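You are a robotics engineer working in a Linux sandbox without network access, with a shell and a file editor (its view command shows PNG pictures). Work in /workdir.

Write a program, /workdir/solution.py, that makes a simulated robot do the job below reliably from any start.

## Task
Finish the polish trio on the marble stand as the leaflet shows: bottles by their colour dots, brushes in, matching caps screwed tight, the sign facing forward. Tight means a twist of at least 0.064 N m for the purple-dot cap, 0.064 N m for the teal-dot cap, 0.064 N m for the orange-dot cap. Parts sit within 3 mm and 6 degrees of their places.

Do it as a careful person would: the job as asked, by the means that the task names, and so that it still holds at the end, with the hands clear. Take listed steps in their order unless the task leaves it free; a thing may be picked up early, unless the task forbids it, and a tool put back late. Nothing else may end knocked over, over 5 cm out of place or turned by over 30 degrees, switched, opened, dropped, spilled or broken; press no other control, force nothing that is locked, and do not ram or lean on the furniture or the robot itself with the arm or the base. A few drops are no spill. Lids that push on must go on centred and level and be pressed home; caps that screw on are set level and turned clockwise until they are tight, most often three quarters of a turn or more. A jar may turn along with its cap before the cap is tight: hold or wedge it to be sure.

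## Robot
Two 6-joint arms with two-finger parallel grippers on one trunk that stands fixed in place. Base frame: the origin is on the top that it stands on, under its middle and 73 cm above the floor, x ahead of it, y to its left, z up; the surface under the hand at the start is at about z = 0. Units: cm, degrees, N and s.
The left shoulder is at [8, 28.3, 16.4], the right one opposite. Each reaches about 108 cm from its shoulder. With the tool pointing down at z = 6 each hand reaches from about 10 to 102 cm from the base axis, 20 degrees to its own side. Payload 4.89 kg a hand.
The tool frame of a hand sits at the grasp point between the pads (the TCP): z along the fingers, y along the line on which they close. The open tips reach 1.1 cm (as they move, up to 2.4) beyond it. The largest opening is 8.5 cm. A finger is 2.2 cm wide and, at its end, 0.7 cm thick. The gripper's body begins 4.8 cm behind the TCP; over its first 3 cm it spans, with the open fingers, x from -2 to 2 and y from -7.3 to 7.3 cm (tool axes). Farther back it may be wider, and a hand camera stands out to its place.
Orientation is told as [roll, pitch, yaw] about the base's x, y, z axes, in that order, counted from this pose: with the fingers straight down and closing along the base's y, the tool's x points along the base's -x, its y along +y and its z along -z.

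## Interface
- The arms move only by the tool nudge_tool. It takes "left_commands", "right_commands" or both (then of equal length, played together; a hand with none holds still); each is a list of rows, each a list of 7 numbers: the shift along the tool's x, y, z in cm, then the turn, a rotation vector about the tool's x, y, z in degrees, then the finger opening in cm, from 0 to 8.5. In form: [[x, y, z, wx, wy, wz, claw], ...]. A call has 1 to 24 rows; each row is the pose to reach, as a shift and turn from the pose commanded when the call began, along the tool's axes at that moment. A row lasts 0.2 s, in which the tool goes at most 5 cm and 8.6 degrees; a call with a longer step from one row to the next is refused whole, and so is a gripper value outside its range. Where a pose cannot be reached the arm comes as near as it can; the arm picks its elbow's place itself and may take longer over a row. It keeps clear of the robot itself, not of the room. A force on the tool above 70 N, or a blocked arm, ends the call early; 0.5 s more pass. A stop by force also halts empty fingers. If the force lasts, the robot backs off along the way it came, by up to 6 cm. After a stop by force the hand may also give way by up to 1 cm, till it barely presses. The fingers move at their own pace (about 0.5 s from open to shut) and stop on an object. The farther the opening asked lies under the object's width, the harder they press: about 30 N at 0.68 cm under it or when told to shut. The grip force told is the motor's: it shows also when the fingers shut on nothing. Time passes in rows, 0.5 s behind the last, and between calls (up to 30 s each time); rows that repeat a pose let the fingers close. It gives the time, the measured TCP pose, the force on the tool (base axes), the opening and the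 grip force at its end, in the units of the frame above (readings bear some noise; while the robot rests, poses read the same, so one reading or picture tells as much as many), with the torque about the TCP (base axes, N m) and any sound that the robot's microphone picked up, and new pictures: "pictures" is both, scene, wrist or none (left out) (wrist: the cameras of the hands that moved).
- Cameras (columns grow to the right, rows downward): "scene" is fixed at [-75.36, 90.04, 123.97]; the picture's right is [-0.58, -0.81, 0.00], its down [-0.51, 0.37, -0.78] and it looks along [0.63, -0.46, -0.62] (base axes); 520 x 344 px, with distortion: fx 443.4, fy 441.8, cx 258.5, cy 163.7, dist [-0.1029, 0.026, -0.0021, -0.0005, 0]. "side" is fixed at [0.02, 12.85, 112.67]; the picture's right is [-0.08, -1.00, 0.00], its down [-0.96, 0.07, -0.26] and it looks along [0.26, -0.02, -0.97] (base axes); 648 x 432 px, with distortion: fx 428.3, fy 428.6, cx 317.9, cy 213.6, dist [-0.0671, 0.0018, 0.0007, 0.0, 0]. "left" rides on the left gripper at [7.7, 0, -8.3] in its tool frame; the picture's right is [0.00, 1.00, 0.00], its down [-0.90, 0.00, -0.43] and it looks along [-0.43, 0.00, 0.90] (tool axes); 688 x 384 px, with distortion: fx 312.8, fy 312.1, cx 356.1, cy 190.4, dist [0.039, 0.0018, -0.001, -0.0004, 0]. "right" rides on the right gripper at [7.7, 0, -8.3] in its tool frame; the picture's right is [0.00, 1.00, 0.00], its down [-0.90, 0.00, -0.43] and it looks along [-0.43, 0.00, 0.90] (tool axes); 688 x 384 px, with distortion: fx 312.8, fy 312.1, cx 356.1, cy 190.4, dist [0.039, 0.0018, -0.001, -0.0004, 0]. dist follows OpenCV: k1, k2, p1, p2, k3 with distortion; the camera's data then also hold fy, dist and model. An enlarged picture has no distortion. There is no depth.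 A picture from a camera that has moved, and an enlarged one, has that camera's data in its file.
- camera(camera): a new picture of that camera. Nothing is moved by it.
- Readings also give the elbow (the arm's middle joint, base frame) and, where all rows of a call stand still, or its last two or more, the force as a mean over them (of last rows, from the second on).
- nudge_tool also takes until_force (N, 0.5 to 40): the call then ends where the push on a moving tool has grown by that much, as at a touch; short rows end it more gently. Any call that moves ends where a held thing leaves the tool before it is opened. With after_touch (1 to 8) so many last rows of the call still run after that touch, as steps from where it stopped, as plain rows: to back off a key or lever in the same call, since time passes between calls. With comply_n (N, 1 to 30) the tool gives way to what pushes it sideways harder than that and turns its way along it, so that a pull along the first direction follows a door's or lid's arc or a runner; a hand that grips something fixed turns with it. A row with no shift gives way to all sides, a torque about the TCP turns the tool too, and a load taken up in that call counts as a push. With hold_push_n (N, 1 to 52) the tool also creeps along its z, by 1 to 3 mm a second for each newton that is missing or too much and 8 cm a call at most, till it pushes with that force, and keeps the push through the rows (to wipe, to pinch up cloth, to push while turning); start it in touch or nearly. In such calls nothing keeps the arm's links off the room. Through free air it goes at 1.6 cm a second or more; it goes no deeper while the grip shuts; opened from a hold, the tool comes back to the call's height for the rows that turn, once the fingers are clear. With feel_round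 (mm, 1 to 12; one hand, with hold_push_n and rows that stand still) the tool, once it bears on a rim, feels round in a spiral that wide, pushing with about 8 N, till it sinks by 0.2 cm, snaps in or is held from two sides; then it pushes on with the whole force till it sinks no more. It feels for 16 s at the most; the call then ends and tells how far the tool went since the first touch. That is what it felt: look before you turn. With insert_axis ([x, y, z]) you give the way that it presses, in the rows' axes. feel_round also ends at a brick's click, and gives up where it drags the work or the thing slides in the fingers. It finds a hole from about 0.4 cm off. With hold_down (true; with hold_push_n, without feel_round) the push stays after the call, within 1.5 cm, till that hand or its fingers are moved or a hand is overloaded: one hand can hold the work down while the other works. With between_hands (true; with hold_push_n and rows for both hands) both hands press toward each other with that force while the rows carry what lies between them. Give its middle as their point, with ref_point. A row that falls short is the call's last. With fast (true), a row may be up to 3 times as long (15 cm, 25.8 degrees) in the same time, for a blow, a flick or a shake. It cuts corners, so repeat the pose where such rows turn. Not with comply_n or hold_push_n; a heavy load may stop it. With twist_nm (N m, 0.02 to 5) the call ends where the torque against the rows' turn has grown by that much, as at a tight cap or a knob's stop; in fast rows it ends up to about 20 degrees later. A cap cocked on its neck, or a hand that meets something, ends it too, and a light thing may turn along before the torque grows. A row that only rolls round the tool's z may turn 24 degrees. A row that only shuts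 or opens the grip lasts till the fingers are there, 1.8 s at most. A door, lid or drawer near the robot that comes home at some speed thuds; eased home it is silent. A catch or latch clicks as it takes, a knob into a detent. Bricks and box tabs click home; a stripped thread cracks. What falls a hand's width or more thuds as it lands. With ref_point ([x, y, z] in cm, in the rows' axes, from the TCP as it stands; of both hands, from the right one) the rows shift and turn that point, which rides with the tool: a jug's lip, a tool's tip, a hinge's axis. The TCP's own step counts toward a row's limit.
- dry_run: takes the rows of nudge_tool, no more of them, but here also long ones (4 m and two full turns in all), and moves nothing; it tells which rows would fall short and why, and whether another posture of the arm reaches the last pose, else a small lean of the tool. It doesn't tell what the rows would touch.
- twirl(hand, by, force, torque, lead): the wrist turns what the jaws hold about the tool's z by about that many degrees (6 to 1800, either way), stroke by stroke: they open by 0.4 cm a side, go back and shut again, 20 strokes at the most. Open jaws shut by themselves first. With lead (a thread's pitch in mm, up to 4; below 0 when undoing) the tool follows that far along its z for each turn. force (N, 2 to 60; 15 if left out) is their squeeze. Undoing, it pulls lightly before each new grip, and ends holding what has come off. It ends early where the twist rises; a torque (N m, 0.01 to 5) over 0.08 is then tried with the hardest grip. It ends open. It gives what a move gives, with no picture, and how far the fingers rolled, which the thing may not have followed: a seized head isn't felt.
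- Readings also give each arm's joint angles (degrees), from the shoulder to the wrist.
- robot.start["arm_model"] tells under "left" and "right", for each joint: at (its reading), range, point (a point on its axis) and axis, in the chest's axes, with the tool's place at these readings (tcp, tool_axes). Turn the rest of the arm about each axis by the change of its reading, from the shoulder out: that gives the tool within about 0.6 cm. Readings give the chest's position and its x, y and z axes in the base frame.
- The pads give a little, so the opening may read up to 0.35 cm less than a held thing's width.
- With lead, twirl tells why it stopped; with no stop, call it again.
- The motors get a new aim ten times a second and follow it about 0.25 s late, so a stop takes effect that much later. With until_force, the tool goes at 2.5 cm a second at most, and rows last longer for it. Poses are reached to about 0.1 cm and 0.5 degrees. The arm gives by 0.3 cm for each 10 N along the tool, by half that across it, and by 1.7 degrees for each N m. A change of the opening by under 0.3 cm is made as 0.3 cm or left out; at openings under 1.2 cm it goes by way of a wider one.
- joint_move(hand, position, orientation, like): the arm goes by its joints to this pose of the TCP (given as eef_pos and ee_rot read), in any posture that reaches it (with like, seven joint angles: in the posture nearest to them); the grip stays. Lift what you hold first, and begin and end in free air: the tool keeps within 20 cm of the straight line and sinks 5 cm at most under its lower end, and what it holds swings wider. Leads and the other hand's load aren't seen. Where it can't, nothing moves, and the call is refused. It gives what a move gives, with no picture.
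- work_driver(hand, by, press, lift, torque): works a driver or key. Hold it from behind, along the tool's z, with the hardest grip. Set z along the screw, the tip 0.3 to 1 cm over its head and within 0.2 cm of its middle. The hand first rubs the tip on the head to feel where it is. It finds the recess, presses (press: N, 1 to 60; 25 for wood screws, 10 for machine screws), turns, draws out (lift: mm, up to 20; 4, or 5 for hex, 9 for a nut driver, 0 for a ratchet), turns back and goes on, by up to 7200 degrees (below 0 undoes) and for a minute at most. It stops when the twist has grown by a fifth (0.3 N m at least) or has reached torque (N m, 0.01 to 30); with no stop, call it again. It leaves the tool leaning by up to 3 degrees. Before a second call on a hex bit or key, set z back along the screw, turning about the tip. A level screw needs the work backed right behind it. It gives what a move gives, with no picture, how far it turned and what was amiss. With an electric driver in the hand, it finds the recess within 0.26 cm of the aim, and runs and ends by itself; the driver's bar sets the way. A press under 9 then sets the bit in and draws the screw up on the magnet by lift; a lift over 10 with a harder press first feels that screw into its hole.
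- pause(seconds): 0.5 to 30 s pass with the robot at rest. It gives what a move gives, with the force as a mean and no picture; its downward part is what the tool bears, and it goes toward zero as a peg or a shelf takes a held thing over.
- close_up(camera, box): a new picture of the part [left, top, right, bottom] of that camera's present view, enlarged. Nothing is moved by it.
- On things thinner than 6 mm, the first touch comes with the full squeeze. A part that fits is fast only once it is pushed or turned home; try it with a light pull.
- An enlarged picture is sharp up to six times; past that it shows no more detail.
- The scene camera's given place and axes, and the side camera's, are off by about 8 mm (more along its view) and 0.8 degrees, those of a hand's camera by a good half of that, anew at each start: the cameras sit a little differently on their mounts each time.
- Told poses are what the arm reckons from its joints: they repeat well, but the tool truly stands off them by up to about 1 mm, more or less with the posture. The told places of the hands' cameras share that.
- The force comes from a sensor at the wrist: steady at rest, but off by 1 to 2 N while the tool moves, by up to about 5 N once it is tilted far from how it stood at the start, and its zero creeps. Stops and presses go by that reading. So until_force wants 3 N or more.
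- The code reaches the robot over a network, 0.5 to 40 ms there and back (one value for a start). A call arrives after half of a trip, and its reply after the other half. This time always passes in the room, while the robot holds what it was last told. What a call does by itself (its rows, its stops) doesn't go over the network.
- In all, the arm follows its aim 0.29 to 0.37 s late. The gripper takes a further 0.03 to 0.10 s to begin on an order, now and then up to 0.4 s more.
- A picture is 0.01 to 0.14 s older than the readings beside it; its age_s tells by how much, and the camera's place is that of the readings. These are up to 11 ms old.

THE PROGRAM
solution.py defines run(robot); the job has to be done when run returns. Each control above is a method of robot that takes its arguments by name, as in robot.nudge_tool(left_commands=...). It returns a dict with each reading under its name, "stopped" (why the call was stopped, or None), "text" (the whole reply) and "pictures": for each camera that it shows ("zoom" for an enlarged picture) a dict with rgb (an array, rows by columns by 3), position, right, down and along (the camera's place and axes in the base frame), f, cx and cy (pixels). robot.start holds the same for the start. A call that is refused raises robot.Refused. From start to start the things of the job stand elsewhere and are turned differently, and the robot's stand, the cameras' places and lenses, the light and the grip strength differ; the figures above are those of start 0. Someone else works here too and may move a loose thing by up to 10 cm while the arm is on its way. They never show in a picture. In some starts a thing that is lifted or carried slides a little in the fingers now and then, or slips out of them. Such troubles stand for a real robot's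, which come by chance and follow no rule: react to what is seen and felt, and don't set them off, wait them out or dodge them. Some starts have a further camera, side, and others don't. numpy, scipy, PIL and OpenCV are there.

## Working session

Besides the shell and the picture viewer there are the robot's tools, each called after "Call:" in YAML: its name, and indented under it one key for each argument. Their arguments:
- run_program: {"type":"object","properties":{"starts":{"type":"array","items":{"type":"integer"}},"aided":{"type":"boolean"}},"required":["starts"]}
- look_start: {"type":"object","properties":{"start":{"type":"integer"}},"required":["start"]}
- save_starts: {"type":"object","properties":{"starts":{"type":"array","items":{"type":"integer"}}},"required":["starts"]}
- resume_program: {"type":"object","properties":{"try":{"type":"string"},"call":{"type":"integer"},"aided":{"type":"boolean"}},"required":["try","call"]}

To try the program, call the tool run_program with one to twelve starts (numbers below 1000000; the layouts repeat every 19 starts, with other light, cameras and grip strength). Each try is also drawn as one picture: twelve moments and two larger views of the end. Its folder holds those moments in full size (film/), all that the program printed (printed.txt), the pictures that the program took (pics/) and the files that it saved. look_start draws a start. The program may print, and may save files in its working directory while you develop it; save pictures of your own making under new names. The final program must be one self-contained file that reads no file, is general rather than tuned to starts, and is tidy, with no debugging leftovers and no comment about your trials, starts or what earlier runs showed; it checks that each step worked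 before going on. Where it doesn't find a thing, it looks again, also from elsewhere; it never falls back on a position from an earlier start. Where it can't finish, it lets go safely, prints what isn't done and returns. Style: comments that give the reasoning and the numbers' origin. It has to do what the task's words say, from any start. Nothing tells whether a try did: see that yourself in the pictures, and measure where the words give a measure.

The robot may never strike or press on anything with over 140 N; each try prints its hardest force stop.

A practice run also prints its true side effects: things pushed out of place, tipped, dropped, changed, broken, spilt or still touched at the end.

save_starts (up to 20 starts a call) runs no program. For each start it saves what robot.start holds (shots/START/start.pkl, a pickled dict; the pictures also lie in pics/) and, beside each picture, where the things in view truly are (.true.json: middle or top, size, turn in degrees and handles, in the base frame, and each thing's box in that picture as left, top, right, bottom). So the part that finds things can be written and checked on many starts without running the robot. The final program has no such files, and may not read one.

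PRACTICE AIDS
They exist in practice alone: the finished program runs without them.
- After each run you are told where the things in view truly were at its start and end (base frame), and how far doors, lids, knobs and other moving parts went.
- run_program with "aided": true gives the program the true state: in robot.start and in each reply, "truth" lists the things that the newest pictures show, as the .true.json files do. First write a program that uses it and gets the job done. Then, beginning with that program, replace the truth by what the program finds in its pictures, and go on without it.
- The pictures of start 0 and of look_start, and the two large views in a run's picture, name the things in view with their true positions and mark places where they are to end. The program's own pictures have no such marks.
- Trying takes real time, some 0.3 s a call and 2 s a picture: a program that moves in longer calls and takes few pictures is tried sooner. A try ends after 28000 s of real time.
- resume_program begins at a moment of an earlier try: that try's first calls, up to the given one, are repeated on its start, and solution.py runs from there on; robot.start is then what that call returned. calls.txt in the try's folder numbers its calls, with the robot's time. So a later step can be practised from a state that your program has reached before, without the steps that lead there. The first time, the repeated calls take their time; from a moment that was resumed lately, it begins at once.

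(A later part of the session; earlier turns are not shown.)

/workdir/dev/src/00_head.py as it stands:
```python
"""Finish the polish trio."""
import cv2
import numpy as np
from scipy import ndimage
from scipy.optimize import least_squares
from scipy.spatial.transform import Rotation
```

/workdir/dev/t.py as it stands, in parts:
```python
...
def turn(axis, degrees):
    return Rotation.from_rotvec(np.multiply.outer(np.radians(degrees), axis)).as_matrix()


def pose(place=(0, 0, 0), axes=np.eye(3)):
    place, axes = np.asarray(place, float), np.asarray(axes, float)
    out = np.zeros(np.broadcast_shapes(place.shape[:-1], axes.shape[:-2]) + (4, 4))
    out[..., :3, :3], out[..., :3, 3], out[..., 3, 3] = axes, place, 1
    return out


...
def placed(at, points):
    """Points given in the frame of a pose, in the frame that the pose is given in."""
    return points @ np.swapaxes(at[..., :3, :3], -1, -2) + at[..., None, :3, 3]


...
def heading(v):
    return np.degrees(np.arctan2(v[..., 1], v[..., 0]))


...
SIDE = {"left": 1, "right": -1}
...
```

```bash
cd /workdir && cat > dev/data.py <<'E'
import pickle,glob,cv2,numpy as np
def load(s):
    f=sorted(glob.glob(f'/workdir/runs/0[01][09]_start{s}/log.pkl'))[-1]
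    LOG,things=pickle.load(open(f,'rb'))
    for e in LOG:
        e['pic']['rgb']=cv2.imdecode(e['pic']['png'],1)
    return LOG,things
STARTS=[0,1,2,4,5,6,7,8,9,12,13,15,16,17]
def sheet(ims,cols,out,w=None,labels=None):
    if w: ims=[cv2.resize(i,(w,int(round(w*i.shape[0]/i.shape[1]))),interpolation=cv2.INTER_AREA) for i in ims]
    H=max(i.shape[0] for i in ims); W=max(i.shape[1] for i in ims)
    S=np.zeros((H*((len(ims)+cols-1)//cols),W*cols,3),np.uint8)
    for k,i in enumerate(ims):
        if i.ndim==2: i=np.dstack([i]*3)
        i=np.ascontiguousarray(i)
        if labels: cv2.putText(i,str(labels[k]),(3,13),0,.45,(255,255,0),1)
        S[k//cols*H:k//cols*H+i.shape[0],k%cols*W:k%cols*W+i.shape[1]]=i
    cv2.imwrite(out,S[...,::-1])
E
python3 - <<'E'
import sys; sys.path.insert(0,'dev')
from data import *
L,T=load(9)
sheet([e['pic']['rgb'] for e in L if e['tag']=='survey'],2,'dev/a.png',w=688)
for e in L[:1]+L[12:13]: print({k:(v if k not in('png','rgb') else v.shape) for k,v in e['pic'].items()})
for t in T: print(t)
E
```

```text
{'position': array([29.85, 21.93, 46.08]), 'right': array([-2.0e-04,  1.0e+00, -2.6e-03]), 'down': array([1.e+00, 2.e-04, 8.e-04]), 'along': array([ 8.0e-04, -2.6e-03, -1.0e+00]), 'f': 312.8, 'cx': 356.1, 'cy': 190.4, 'fy': 312.1, 'dist': array([ 0.039 ,  0.0018, -0.001 , -0.0004,  0.    ]), 'model': 'radial', 'age_s': 0.032, 'png': (345139,), 'rgb': (384, 688, 3)}
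{'position': array([17.81,  2.9 , 21.75]), 'right': array([ 0.8655,  0.5009, -0.002 ]), 'down': array([ 0.4518, -0.7788,  0.4352]), 'along': array([ 0.2164, -0.3776, -0.9004]), 'f': 599.0, 'cx': 343.8, 'cy': 193.5, 'age_s': 0.036, 'png': (368683,), 'rgb': (382, 688, 3)}
{'name': 'open polish bottle', 'centre': [28.9, 16.3, 3.3], 'size': [2.9, 2.9, 5.3], 'yaw': -31.0, 'tilt': 0, 'foot_top_z': [0.6, 5.9]}
{'name': 'open polish bottle', 'centre': [31.5, 27.4, 1.5], 'size': [2.9, 2.9, 5.3], 'yaw': -148.0, 'tilt': 90, 'foot_top_z': [0.0, 2.9]}
{'name': 'open polish bottle', 'centre': [13.3, 1.3, 2.7], 'size': [2.9, 2.9, 5.3], 'yaw': -68.0, 'tilt': 0, 'foot_top_z': [0.0, 5.3]}
{'name': 'header sign', 'centre': [36.7, 15.3, 6.4], 'size': [11.0, 0.3, 11.5], 'yaw': -100.0, 'tilt': 0, 'foot_top_z': [0.6, 12.1]}
{'name': 'purple-dot cap', 'centre': [28.1, -17.3, 1.4], 'size': [2.0, 2.0, 3.7], 'yaw': 67.0, 'tilt': 105, 'foot_top_z': [-0.2, 3.0]}
{'name': 'teal-dot cap', 'centre': [14.7, -32.3, 1.0], 'size': [2.0, 2.0, 3.7], 'yaw': 55.0, 'tilt': 90, 'foot_top_z': [-0.3, 2.3]}
{'name': 'orange-dot cap', 'centre': [27.3, -37.2, 1.0], 'size': [2.0, 2.0, 3.7], 'yaw': -135.0, 'tilt': 90, 'foot_top_z': [0.0, 2.0]}
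{'name': 'leaflet', 'centre': [54.9, -6.2, 13.3], 'size': [42.0, 19.3, 26.5], 'yaw': -91.0, 'tilt': 0, 'foot_top_z': [0.0, 26.5]}
{'name': 'leaflet', 'centre': [53.4, 56.5, 13.3], 'size': [42.0, 19.3, 26.5], 'yaw': -90.0, 'tilt': 0, 'foot_top_z': [0.0, 26.5]}
{'name': 'marble bottle stand', 'centre': [26.0, -5.0, 1.4], 'size': [19.0, 8.8, 2.8], 'yaw': -90.0, 'tilt': 0, 'foot_top_z': [0.0, 2.8]}
{'name': 'brush rack', 'centre': [28.5, -25.5, 2.9], 'size': [15.0, 20.0, 5.8], 'yaw': -90.0, 'tilt': 0, 'foot_top_z': [0.0, 5.8]}
{'name': 'swatch stick', 'centre': [34.9, 34.8, 1.8], 'size': [13.6, 1.7, 0.5], 'yaw': -89.0, 'tilt': 0, 'foot_top_z': [1.5, 2.0]}
{'name': 'polish brush', 'centre': [33.5, -21.3, 4.4], 'size': [1.1, 1.1, 5.9], 'yaw': -90.0, 'tilt': 0, 'foot_top_z': [1.4, 7.3]}
{'name': 'bottle board', 'centre': [29.8, 16.5, 1.3], 'size': [15.0, 20.0, 2.6], 'yaw': -100.0, 'tilt': 0, 'foot_top_z': [0.0, 2.6]}
{'name': 'swatch stick', 'centre': [27.6, 34.8, 1.8], 'size': [13.6, 1.7, 0.5], 'yaw': -91.0, 'tilt': 0, 'foot_top_z': [1.5, 2.0]}
{'name': 'swatch stick', 'centre': [29.1, 35.9, 1.8], 'size': [13.6, 1.7, 0.5], 'yaw': -54.0, 'tilt': 179, 'foot_top_z': [1.5, 2.2]}
{'name': 'swatch stick', 'centre': [24.4, 34.8, 1.8], 'size': [13.6, 1.7, 0.5], 'yaw': -89.0, 'tilt': 0, 'foot_top_z': [1.5, 2.0]}
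{'name': 'swatch stick', 'centre': [20.8, 34.8, 1.8], 'size': [13.6, 1.7, 0.5], 'yaw': -90.0, 'tilt': 0, 'foot_top_z': [1.5, 2.0]}
{'name': 'stick rest', 'centre': [26.0, 35.0, 0.8], 'size': [11.0, 21.5, 1.5], 'yaw': -90.0, 'tilt': 0, 'foot_top_z': [0.0, 1.5]}
{'name': 'swatch stick', 'centre': [17.1, 34.8, 1.8], 'size': [13.6, 1.7, 0.5], 'yaw': -91.0, 'tilt': 0, 'foot_top_z': [1.5, 2.0]}
{'name': 'polish brush', 'centre': [33.5, -25.5, 4.4], 'size': [1.1, 1.1, 5.9], 'yaw': -90.0, 'tilt': 0, 'foot_top_z': [1.4, 7.3]}
{'name': 'polish brush', 'centre': [33.5, -29.7, 4.4], 'size': [1.1, 1.1, 5.9], 'yaw': -90.0, 'tilt': 0, 'foot_top_z': [1.4, 7.3]}
```

View /workdir/dev/a.png

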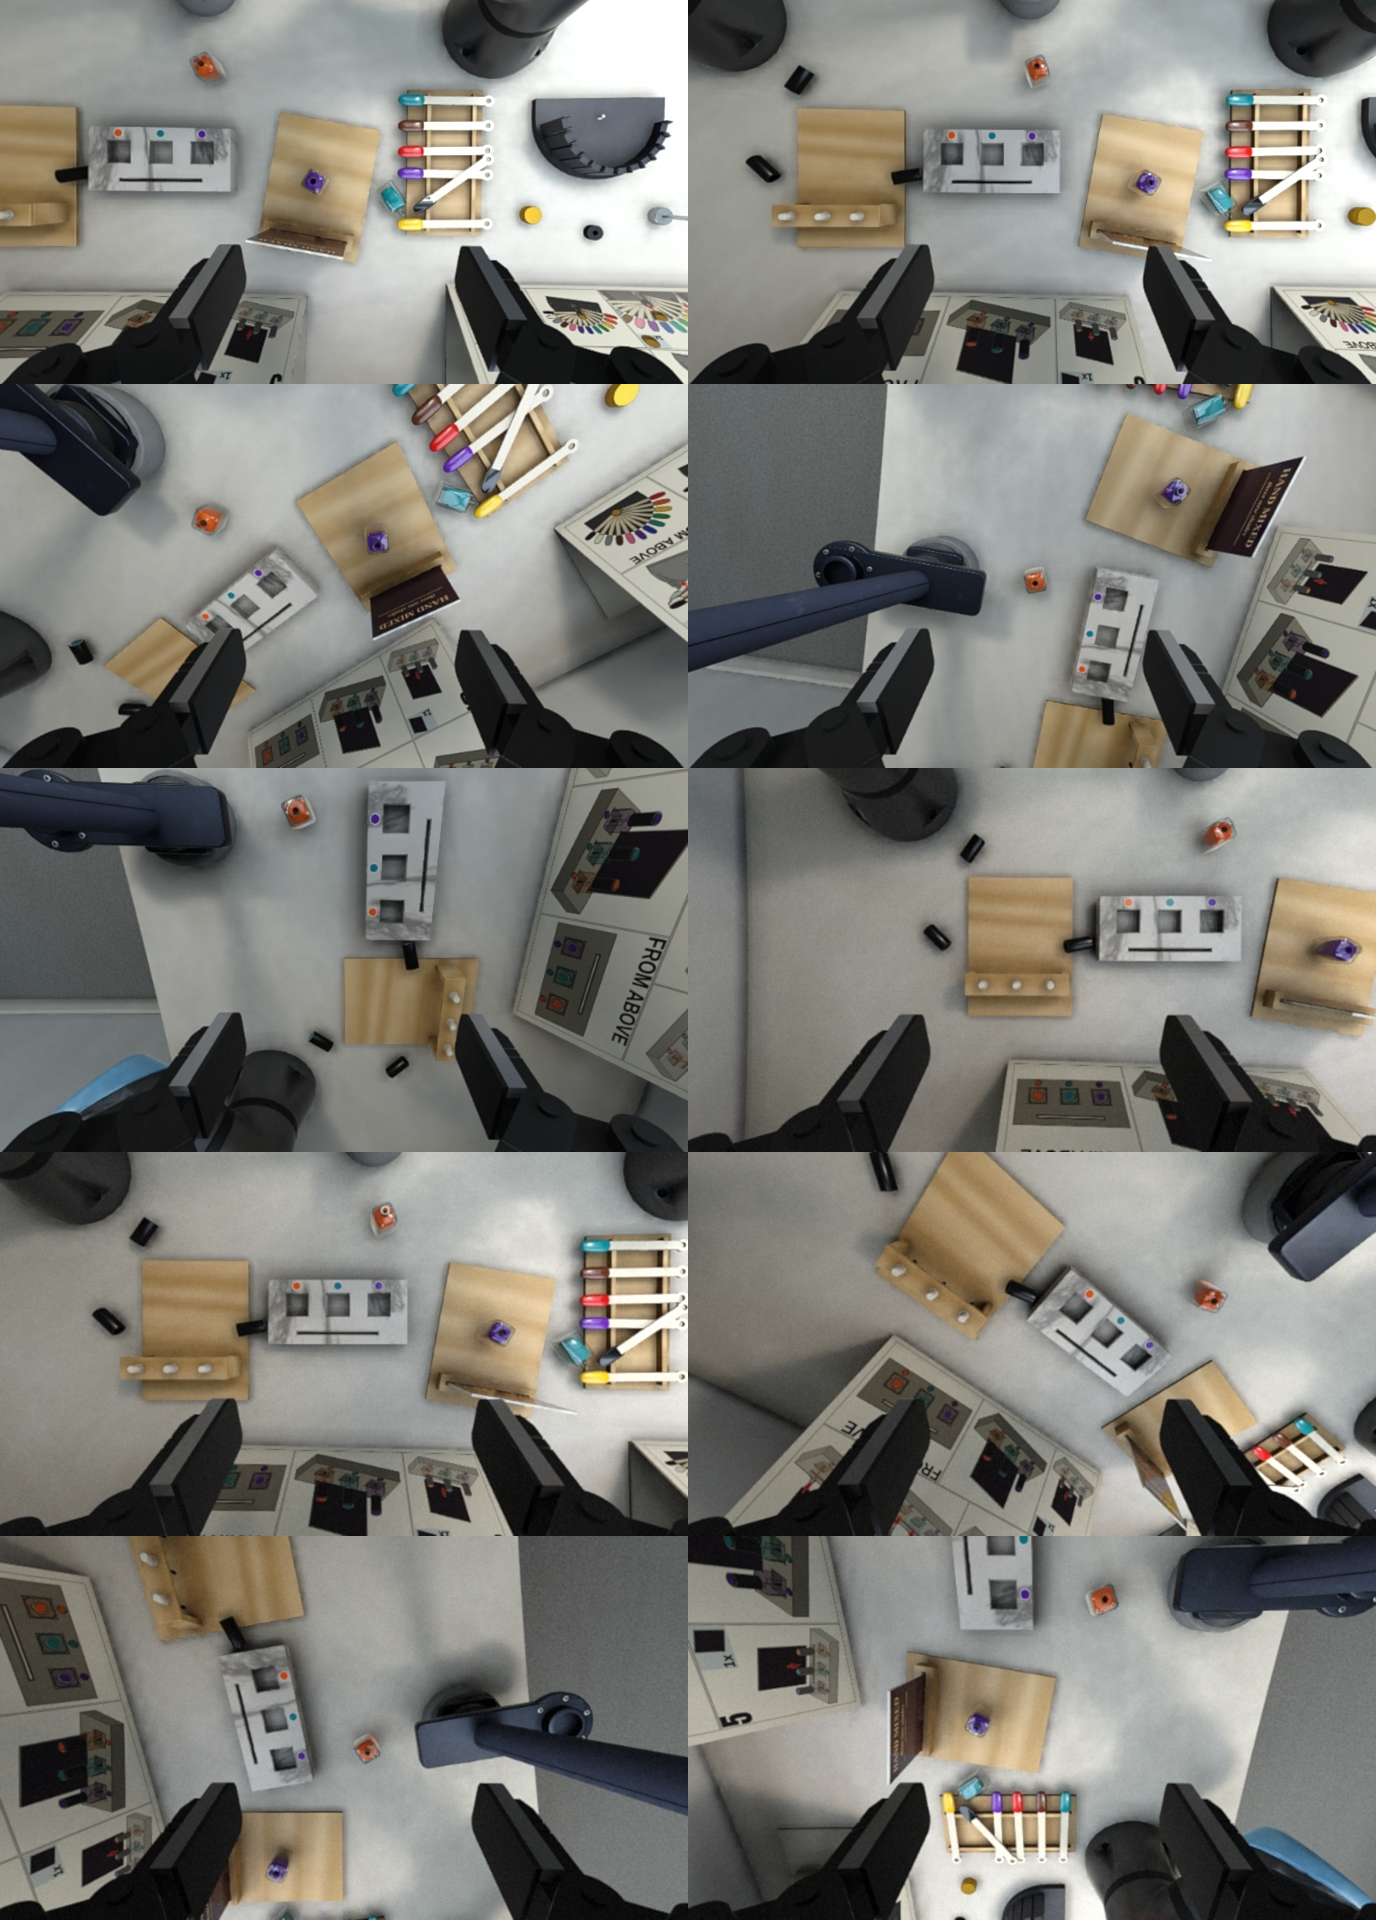

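```bash
cd /workdir && python3 - <<'E'
import sys; sys.path.insert(0,'dev')
from data import *
ims=[];lab=[]
for s in [0,8,9,12,13,16,17]:
    L,T=load(s)
    for e in L:
        if e['tag'][0]=='bottle' and (e['tag'][1]['tilt']>0 or e['tag'][1]['centre'][0]<10):
            r=e['pic']['rgb']; ims.append(r[:,153:535]); lab.append(f"{s} {e['tag'][1]['tilt']}")
print(len(ims))
sheet(ims,8,'dev/a.png',w=230,labels=lab)
E
```

```text
40
```

View /workdir/dev/a.png

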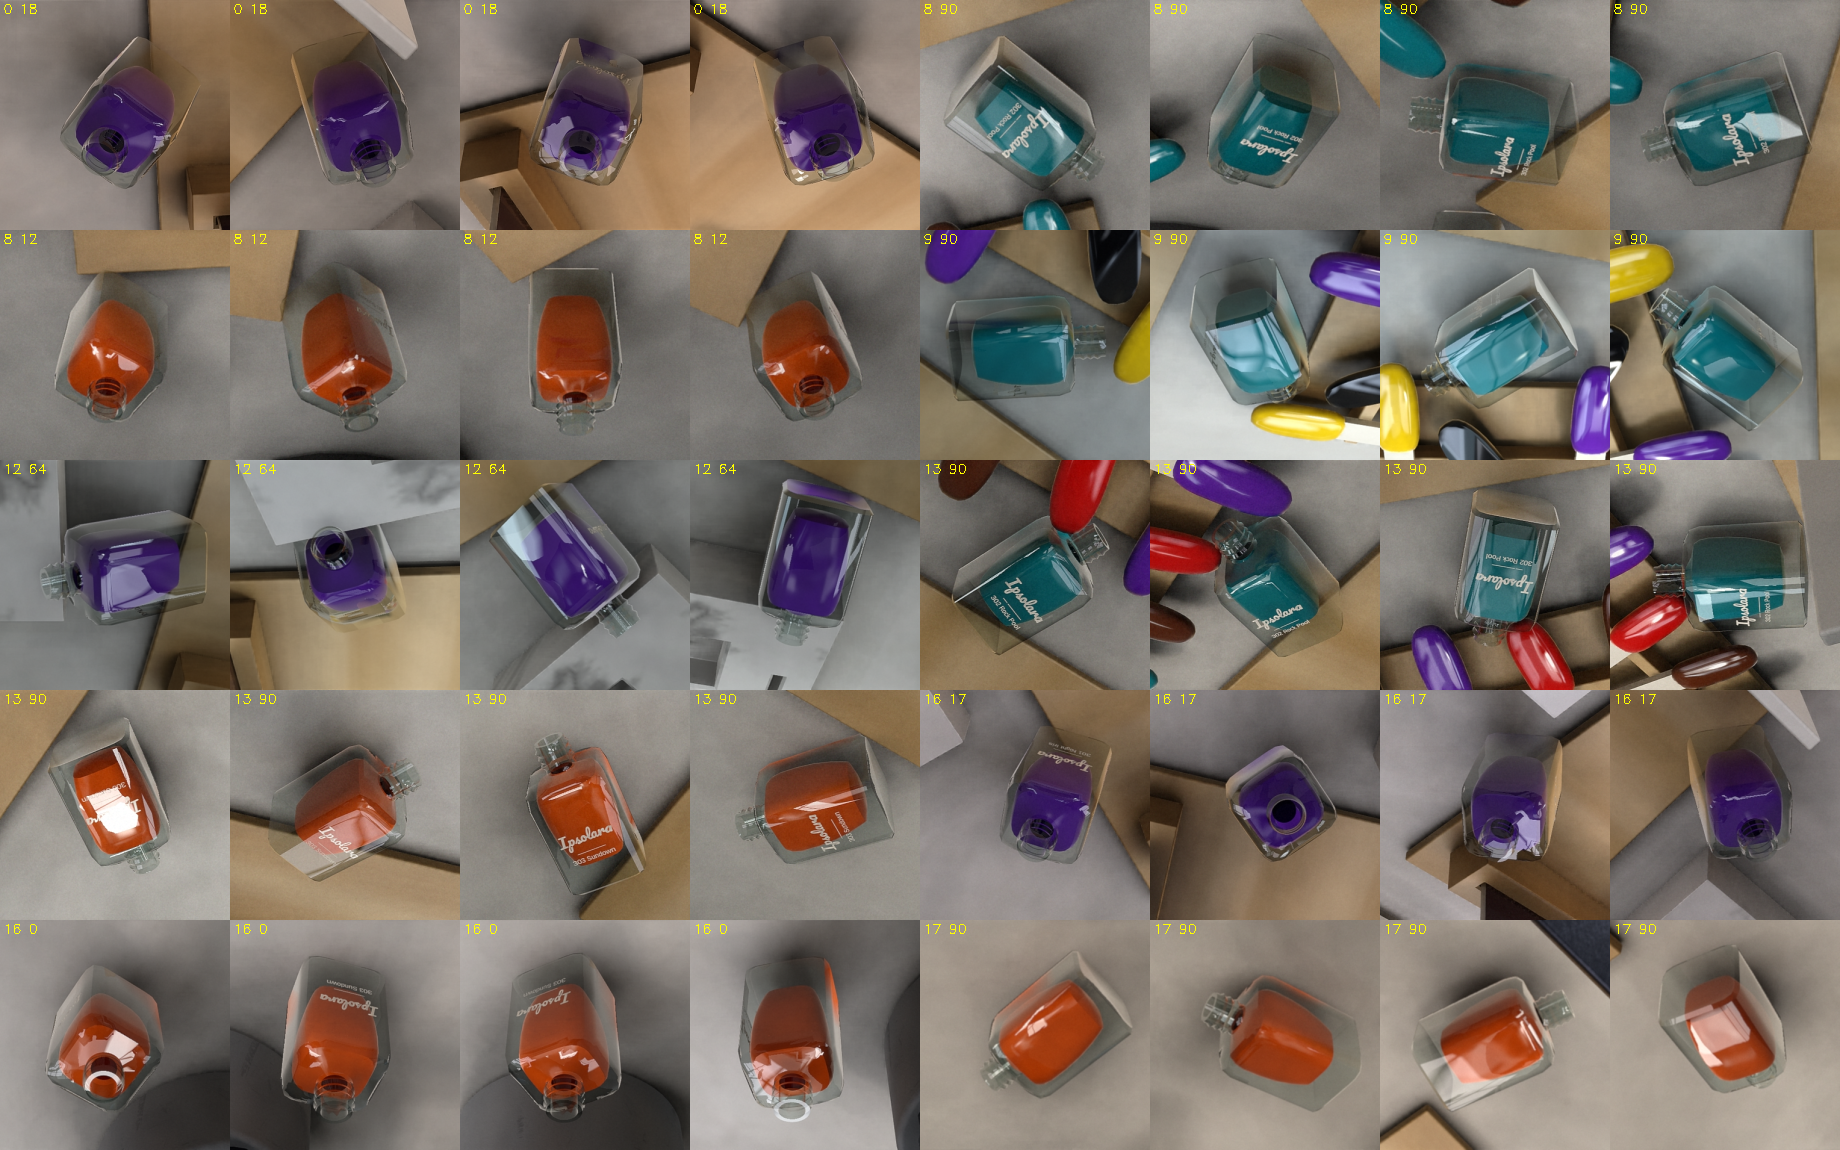

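```bash
cd /workdir && python3 - <<'E'
import sys; sys.path.insert(0,'dev')
from data import *
ims=[];lab=[]
for s in [0,1,6,7,9,12]:
    L,T=load(s)
    for e in L:
        if e['tag'][0]=='cap':
            r=e['pic']['rgb']; ims.append(r[:,153:535]); lab.append(f"{s} {e['tag'][1]['name'][:3]} {e['tag'][1]['tilt']}")
print(len(ims))
sheet(ims,12,'dev/a.png',w=160,labels=lab)
E
```

```text
72
```

View /workdir/dev/a.png

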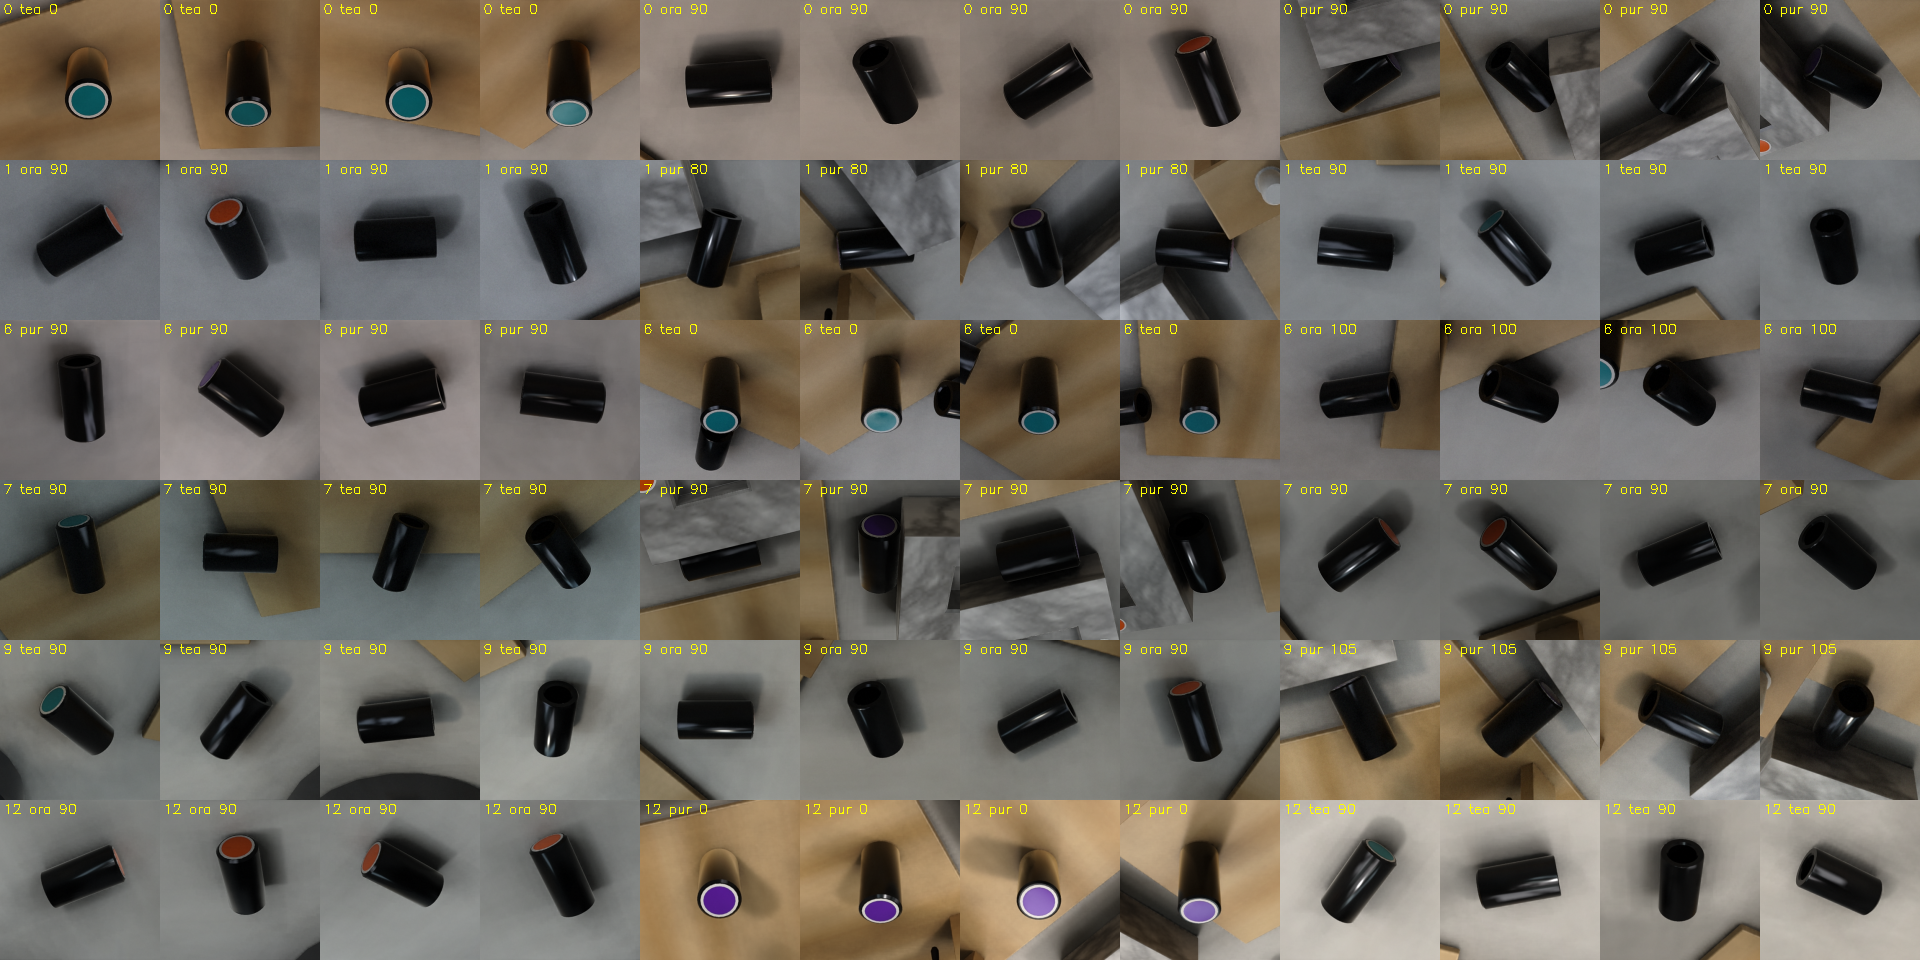

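```bash
cd /workdir
cat > dev/src/05_dims.py <<'E'
# ---------------------------------------------------------------------------------------------
# The things of the job, measured in the robot's pictures (cm). A part's frame has its origin in
# the middle of its underside and z up its axis. The stand's frame lies on the table under its
# middle, x toward its back.
# ---------------------------------------------------------------------------------------------
COLOURS = ("purple", "teal", "orange")
STAND_HALF = np.array([4.4, 9.5, 1.4])
DOT_X, DOT_PITCH, DOT_RADIUS = -3.58, 5.6, 0.55
POCKET_X, SLOT_X, FLOOR_Z = -1.0, 2.9, 1.4
BOARD_HALF = np.array([10.0, 7.5, 0.3])  # both the brush rack and the sign's holder stand on one
RACK_X, RACK_PITCH, HOLDER_X = 5.0, 4.2, 7.0

E
cat > dev/src/50_view.py <<'E'
# ---------------------------------------------------------------------------------------------
# Pictures. Only the hands' cameras are used: they come close and can be calibrated on the spot.
# ---------------------------------------------------------------------------------------------
def ramp(value, low, high):
    return np.clip((value - low) / (high - low), 0, 1).astype(np.float32)


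class Eye:
    """What is learnt about a hand's camera: how it sits on its mount, and its colour cast."""

    def __init__(self):
        self.error = pose()
        self.white = np.ones(3)

    def balance(self, views):
        """Most of what a wide view shows is the grey table."""
        rgb = np.concatenate([view.rgb[::4, ::4].reshape(-1, 3) for view in views]).astype(float)
        rgb = rgb[(rgb.min(1) > 70) & (rgb.max(1) < 235)]
        self.white = np.median(rgb / rgb.mean(1, keepdims=True), 0)


class View:
    """A picture without distortion, its camera, and the layers that are made from it."""

    def __init__(self, picture, eye):
        self.eye, self.rgb, self.layers = eye, picture["rgb"], {}
        self.told = pose(picture["position"],
                         np.stack([picture[axis] for axis in ("right", "down", "along")], 1))
        self.focal = np.array([picture["f"], picture.get("fy", picture["f"])])
        self.centre = np.array([picture["cx"], picture["cy"]])
        if "dist" in picture:
            lens = np.vstack([np.c_[np.diag(self.focal), self.centre], Z])
            self.rgb = cv2.undistort(self.rgb, lens, np.asarray(picture["dist"], float))
        self.open = np.zeros(self.rgb.shape[:2], np.uint8)  # 1 where nothing known is in the way
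        self.open[2:-2, 2:-2] = 1

    @property
    def camera(self):
        return self.told @ self.eye.error

    def local(self, points):
        camera = self.camera
        return (points - camera[:3, 3]) @ camera[:3, :3]

    def project(self, points):
        local = self.local(points)
        return self.centre + self.focal * local[..., :2] / np.maximum(local[..., 2:], 0.5)

    def on_level(self, pixels, z):
        """Where the rays through the pixels meet the height z."""
        camera = self.camera
        rays = np.c_[(pixels - self.centre) / self.focal, np.ones(len(pixels))] @ camera[:3, :3].T
        return camera[:3, 3] + rays * (z - camera[2, 3]) / rays[:, 2:]

    def cover(self, mask, bulk):
        """Clears the mask where the convex hull of some balls shows."""
        depth = self.local(bulk[:, :3])[:, 2]
        ahead = depth > bulk[:, 3] + 0.5
        if ahead.any():
            rim = turn(Z, np.arange(0, 360, 30))[:, :, 0] @ self.camera[:3, :3].T
            points = (bulk[ahead, None, :3] + 1.1 * bulk[ahead, None, 3:] * rim).reshape(-1, 3)
            hull = cv2.convexHull(self.project(points).round().astype(np.int32))
            cv2.fillConvexPoly(mask, hull, 0)

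    def layer(self, name):
        """How much each pixel looks like a kind of surface, from 0 to 1."""
        if name not in self.layers:
            rgb = cv2.GaussianBlur((self.rgb / self.eye.white).astype(np.float32), (0, 0), 0.7)
            red, green, blue = np.moveaxis(rgb / (rgb.sum(2, keepdims=True) + 25), 2, 0)
            # Brightness counts against the picture's lighter parts, as the exposure is automatic.
            light = np.log((rgb.max(2) + 4) / np.percentile(rgb[::4, ::4].max(2), 80))
            # The paints' shares of red, green and blue lead by 0.2 to 0.4, by less under a sheen.
            self.layers[name] = {
                "purple": lambda: ramp(np.minimum(blue - green, 3 * (red - green)), 0.02, 0.25),
                "teal": lambda: ramp(np.minimum(green, blue) - red, 0.02, 0.2),
                "orange": lambda: ramp(np.minimum(red - 1.75 * green + 0.75 * blue,
                                                  red - blue), 0.03, 0.2),
                "wood": lambda: ramp(np.minimum(np.minimum(green - blue, 2 * (red - green)),
                                                0.1 + 2 * green - red - blue), 0.03, 0.07),
                "gaudy": lambda: ramp(np.ptp([red, green, blue], axis=0), 0.08, 0.16),
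                "dark": lambda: ramp(light, -0.5, -2.5),
                "light": lambda: ramp(light, -2.5, -0.5),
            }[name]()
        return self.layers[name]

    @staticmethod
    def sample(layer, pixels):
        rows = np.atleast_2d(pixels[..., 0]).shape
        return cv2.remap(layer.astype(np.float32, copy=False),
                         pixels.reshape(rows + (2,)).astype(np.float32), None,
                         cv2.INTER_LINEAR).reshape(pixels.shape[:-1])


def vote(views, name, points, masks=None):
    """A layer's mean at some points, over the views that have them in sight. Only where a thing
    really is do all the views agree. One view alone counts for less."""
    total = count = 0
    for view, mask in zip(views, masks or [view.open for view in views]):
        pixels = view.project(points)
        seen = view.sample(mask, pixels)
        total, count = total + seen * view.sample(view.layer(name), pixels), count + seen
    return total / np.maximum(count, 1.5)


E
cat > dev/src/55_stand.py <<'E'
# ---------------------------------------------------------------------------------------------
# The stand. Its three dots give its pose, and they are the target that calibrates the cameras.
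# ---------------------------------------------------------------------------------------------
DOTS = np.array([[DOT_X, y, 2 * STAND_HALF[2]] for y in (-DOT_PITCH, 0, DOT_PITCH)])


def spots(view, colour):
    """Pixels of the middles of all round blobs of a dot's size."""
    layer = view.layer(colour) * view.open
    # Cutting at half of the nearby peak finds the true rim of pale and strong dots alike.
    peak = cv2.dilate(layer, np.ones((int(view.focal[0] / 50) * 2 + 1,) * 2, np.uint8))
    labels = ndimage.label((layer > peak / 2) & (peak > 0.2))[0]
    found = []
    for label, box in enumerate(ndimage.find_objects(labels), 1):
        rows, columns = np.nonzero(ndimage.binary_fill_holes(labels[box] == label))
        pixels = np.c_[columns + box[1].start, rows + box[0].start]
        if len(pixels) > 12:
            # An even disc's points scatter by half its radius in every direction.
            scatter = np.cov(view.on_level(pixels, DOTS[0, 2])[:, :2].T)
            radii = 2 * np.sqrt(np.abs(np.linalg.eigvalsh(scatter))) / DOT_RADIUS
            if 0.65 < radii[0] and radii[1] < min(1.35, 1.25 * radii[0]):
                found.append(pixels.mean(0))
    return found


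def find_dots(view):
    """Three dots in a row, from the robot's right to its left: colours, pixels, the stand's
    pose. None if the view does not show them. The leaflet's drawn dots have another pitch."""
    best, least = None, 0.45
    for pixels in itertools.product(*[spots(view, colour) for colour in COLOURS]):
        places = view.on_level(np.array(pixels), DOTS[0, 2])
        order = np.argsort(places[:, 1])
        stand = pose(places.mean(0), turn(Z, heading(places[order[2]] - places[order[0]]) - 90))
        stand = stand @ pose(-DOTS[1])
        misfit = np.abs(placed(stand, DOTS) - places[order]).max()
        if misfit < least:
            best, least = ([COLOURS[i] for i in order], np.array(pixels)[order], stand), misfit
    return best


def calibrate(eye, sightings):
    """Fits the camera's seat on its mount and the stand's pose to (view, dot pixels) pairs from
    several sides. Returns the stand's pose and the largest misfit in cm."""
    def stand_at(values):
        return pose(values[6:9], turn(Z, values[9]))

    def misfits(values):
        eye.error = pose(values[:3], Rotation.from_rotvec(values[3:6], degrees=True).as_matrix())
        dots = placed(stand_at(values), DOTS)
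        return np.concatenate([(view.project(dots) - pixels) * view.local(dots)[:, 2:] / view.focal
                               for view, pixels in sightings]).ravel()

    # Weak priors: the mount is off by about 0.5 cm and 0.5 degrees, the table is at z = 0, and
    # a dot is measured to 0.02 cm.
    weights = 0.02 / np.array([0.7] * 6 + [np.inf, np.inf, 0.1, np.inf])
    view, pixels = sightings[0]
    guess = np.r_[np.zeros(6), view.on_level(pixels, DOTS[0, 2])[1] - DOTS[1], 0]
    values = least_squares(lambda v: np.r_[misfits(v), weights * v], guess,
                           loss="soft_l1", f_scale=0.04).x
    return stand_at(values), np.abs(misfits(values)).max()


E
sed -i 's/^import cv2/import itertools\n\nimport cv2/' dev/src/00_head.py
cat > dev/lib.py <<'E'
import glob,sys,time
sys.path.insert(0,'/workdir/dev')
from data import *
for _f in sorted(glob.glob('/workdir/dev/src/*.py')): exec(compile(open(_f).read(),_f,'exec'))
np.set_printoptions(precision=2,suppress=True,linewidth=170)
def prep(s,verbose=False):
    L,T=load(s); eyes={h:Eye() for h in SIDE}; stands={}
    for e in L: e['v']=View(e['pic'],eyes[e['h']])
    for h in SIDE:
        eyes[h].balance([e['v'] for e in L if e['h']==h and e['tag']=='survey'])
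        F=[(e['v'],find_dots(e['v'])) for e in L if e['h']==h and e['tag']=='cal']
        S=[(v,f[1]) for v,f in F if f]
        sv=[find_dots(e['v']) for e in L if e['h']==h and e['tag']=='survey']
        stands[h],m=calibrate(eyes[h],S)
        st=[t for t in T if 'marble' in t['name']][0]
        if verbose: print(s,h[0],''.join('x' if f else '.' for f in sv),len(S),len(F),'white',eyes[h].white,'misfit %.3f'%m,stands[h][:3,3]-(st['centre'][:2]+[0]),'%.2f'%heading(stands[h][:3,0]),eyes[h].error[:3,3],Rotation.from_matrix(eyes[h].error[:3,:3]).as_rotvec(degrees=True))
    return L,T,eyes,stands
E
python3 - <<'E'
exec(open('dev/lib.py').read())
for s in STARTS:
    t=time.time(); prep(s,True)
print(time.time()-t)
E
```

```text
0 l xx.xx 1 6 white [1.07 0.99 0.94] misfit 0.003 [0.26 0.12 0.02] -0.63 [0.01 0.   1.57] [ 0. -0. -0.]
0 r xxxx. 6 6 white [1.01 1.   0.99] misfit 0.025 [ 0.01 -0.04  0.  ] -0.62 [ 0.29  0.15 -1.05] [-0.03 -0.96 -0.11]
1 l xxxxx 6 6 white [0.96 1.   1.04] misfit 0.016 [ 0.07  0.06 -0.06] -0.02 [ 0.27 -0.18  0.9 ] [-0.53 -0.28  0.09]
1 r xxx.. 6 6 white [0.98 1.   1.02] misfit 0.029 [0.06 0.05 0.07] 0.02 [ 0.2  -0.26 -0.89] [0.18 0.24 0.08]
2 l xx.xx 6 6 white [0.99 1.   1.01] misfit 0.021 [ 0.05  0.   -0.01] -0.30 [0.1  0.42 0.64] [-0.04 -0.71  0.24]
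2 r xxxx. 6 6 white [1.01 1.   0.99] misfit 0.029 [0.1  0.06 0.13] -0.05 [-0.4   0.39 -1.37] [-0.07 -0.1  -0.  ]
4 l xx.xx 6 6 white [1.   1.01 1.  ] misfit 0.025 [ 0.01  0.09 -0.05] 0.02 [-0.1  -0.26 -0.04] [-0.53 -0.11  0.04]
4 r xxxx. 6 6 white [1.02 0.99 0.98] misfit 0.013 [-0.    0.07  0.06] -0.17 [0.62 0.18 0.02] [-0.03 -0.31  0.46]
5 l xxxx. 6 6 white [1.   1.01 0.99] misfit 0.034 [ 0.08  0.01 -0.01] -0.09 [ 0.02 -0.15  1.  ] [ 0.32 -0.27  0.15]
5 r xx.xx 6 6 white [1.04 1.01 0.96] misfit 0.013 [0.12 0.03 0.03] 0.12 [ 0.39 -0.12 -0.83] [-0.24  0.71  0.26]
6 l xxxx. 6 6 white [1.04 0.99 0.97] misfit 0.015 [-0.02 -0.01  0.01] -0.14 [-0.13  0.23  1.21] [ 0.24  0.22 -0.06]
6 r xxx 6 6 white [1.01 0.99 1.  ] misfit 0.016 [-0.06 -0.02 -0.05] -0.11 [-0.    0.25 -0.48] [-0.1   0.16 -0.13]
7 l xx.xx 6 6 white [0.94 1.03 1.04] misfit 0.025 [ 0.01 -0.01 -0.  ] 0.01 [ 0.    0.26 -1.11] [-0.33  0.01  0.2 ]
7 r xxxx. 6 6 white [1.   1.01 0.99] misfit 0.021 [-0.01 -0.01  0.01] 0.09 [-0.04  0.15  0.23] [-0.46  0.34 -0.32]
8 l x.xx. 6 6 white [1.01 1.01 0.98] misfit 0.029 [-0.07 -0.02 -0.09] 0.33 [-0.22  0.33 -0.43] [0.05 0.39 0.06]
8 r xxxx. 6 6 white [1.04 1.   0.96] misfit 0.027 [-0.02  0.01  0.15] 0.05 [ 0.01 -0.03  0.22] [0.25 0.33 0.17]
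9 l xxxxx 6 6 white [1.   1.01 0.99] misfit 0.020 [0.04 0.01 0.09] -0.34 [ 0.21 -0.11 -0.77] [-0.49  0.11 -0.1 ]
9 r xx.x. 6 6 white [1.01 1.01 0.98] misfit 0.026 [-0.02  0.03 -0.01] -0.11 [0.06 0.1  0.42] [-0.22 -0.31  0.1 ]
12 l xx.xx 6 6 white [1.   1.01 0.99] misfit 0.026 [ 0.03 -0.08 -0.08] -0.17 [-0.1   0.08  0.1 ] [-0.42  0.11 -0.09]
12 r .xxx. 6 6 white [1.04 1.01 0.95] misfit 0.015 [ 0.05 -0.02  0.04] -0.08 [ 0.05 -0.18  0.67] [-0.38  0.08  0.23]
13 l xx.xx 6 6 white [1.04 1.01 0.96] misfit 0.023 [ 0.05 -0.03 -0.02] 0.20 [-0.08  0.03 -0.77] [ 0.05 -0.07 -0.07]
13 r xxxx. 6 6 white [0.99 1.01 1.01] misfit 0.019 [ 0.09 -0.05  0.15] 0.04 [-0.46  0.04 -0.56] [ 0.31  0.07 -0.25]
15 l xxxx. 6 6 white [1.04 1.   0.96] misfit 0.038 [0.05 0.08 0.07] 0.26 [ 0.2  -0.42  0.07] [ 0.08  0.43 -0.48]
15 r xxx 6 6 white [1.01 1.01 0.97] misfit 0.020 [0.01 0.11 0.02] 0.32 [ 0.17 -0.08  0.78] [ 0.01  0.23 -0.31]
16 l xx.xx 6 6 white [1.03 0.99 0.98] misfit 0.031 [ 0.04 -0.    0.1 ] 0.30 [-0.53  0.13 -0.57] [-0.21  0.01  0.05]
16 r xxxx. 6 6 white [1.04 1.   0.97] misfit 0.014 [-0.07 -0.04 -0.01] 0.04 [ 0.18 -0.31  1.15] [ 0.14  0.71 -0.09]
17 l x..x. 6 6 white [1.07 1.   0.92] misfit 0.031 [ 0.09 -0.04  0.04] -0.44 [-0.15 -0.07 -0.67] [-0.24 -0.2   0.55]
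17 r xxxx. 6 6 white [1.03 0.98 0.99] misfit 0.019 [ 0.04  0.04 -0.04] -0.11 [ 0.58 -0.07  1.08] [-0.45  0.1  -0.01]
1.8341264724731445
```

```bash
cd /workdir && python3 - <<'E'
exec(open('dev/lib.py').read())
L,T,eyes,stands=prep(0)
ims=[]
for e in L:
    if e['tag']=='cal' and e['h']=='left':
        v=e['v']; ims+=[v.rgb,(np.dstack([v.layer('orange'),v.layer('teal'),v.layer('purple')])*255).astype(np.uint8)]
        print([len(spots(v,c)) for c in COLOURS],[v.rgb[tuple(p.round().astype(int)[::-1])] for p in v.project(placed(stands['right'],DOTS))])
sheet(ims,4,'dev/a.png',w=450)
E
```

```text
[1, 1, 1] [array([186,  62,   9], dtype=uint8), array([ 20, 100, 108], dtype=uint8), array([131,  99, 171], dtype=uint8)]
[1, 1, 1] [array([169,  55,   7], dtype=uint8), array([ 32, 104, 111], dtype=uint8), array([ 99,  63, 143], dtype=uint8)]
[1, 1, 1] [array([161,  53,   9], dtype=uint8), array([ 7, 88, 95], dtype=uint8), array([ 69,  22, 120], dtype=uint8)]
[1, 1, 1] [array([180,  61,  15], dtype=uint8), array([ 11,  94, 104], dtype=uint8), array([ 76,  24, 129], dtype=uint8)]
[1, 1, 1] [array([178,  57,   6], dtype=uint8), array([ 15,  96, 101], dtype=uint8), array([134,  98, 164], dtype=uint8)]
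[1, 1, 1] [array([178,  61,  12], dtype=uint8), array([ 8, 81, 90], dtype=uint8), array([ 70,  24, 118], dtype=uint8)]
```

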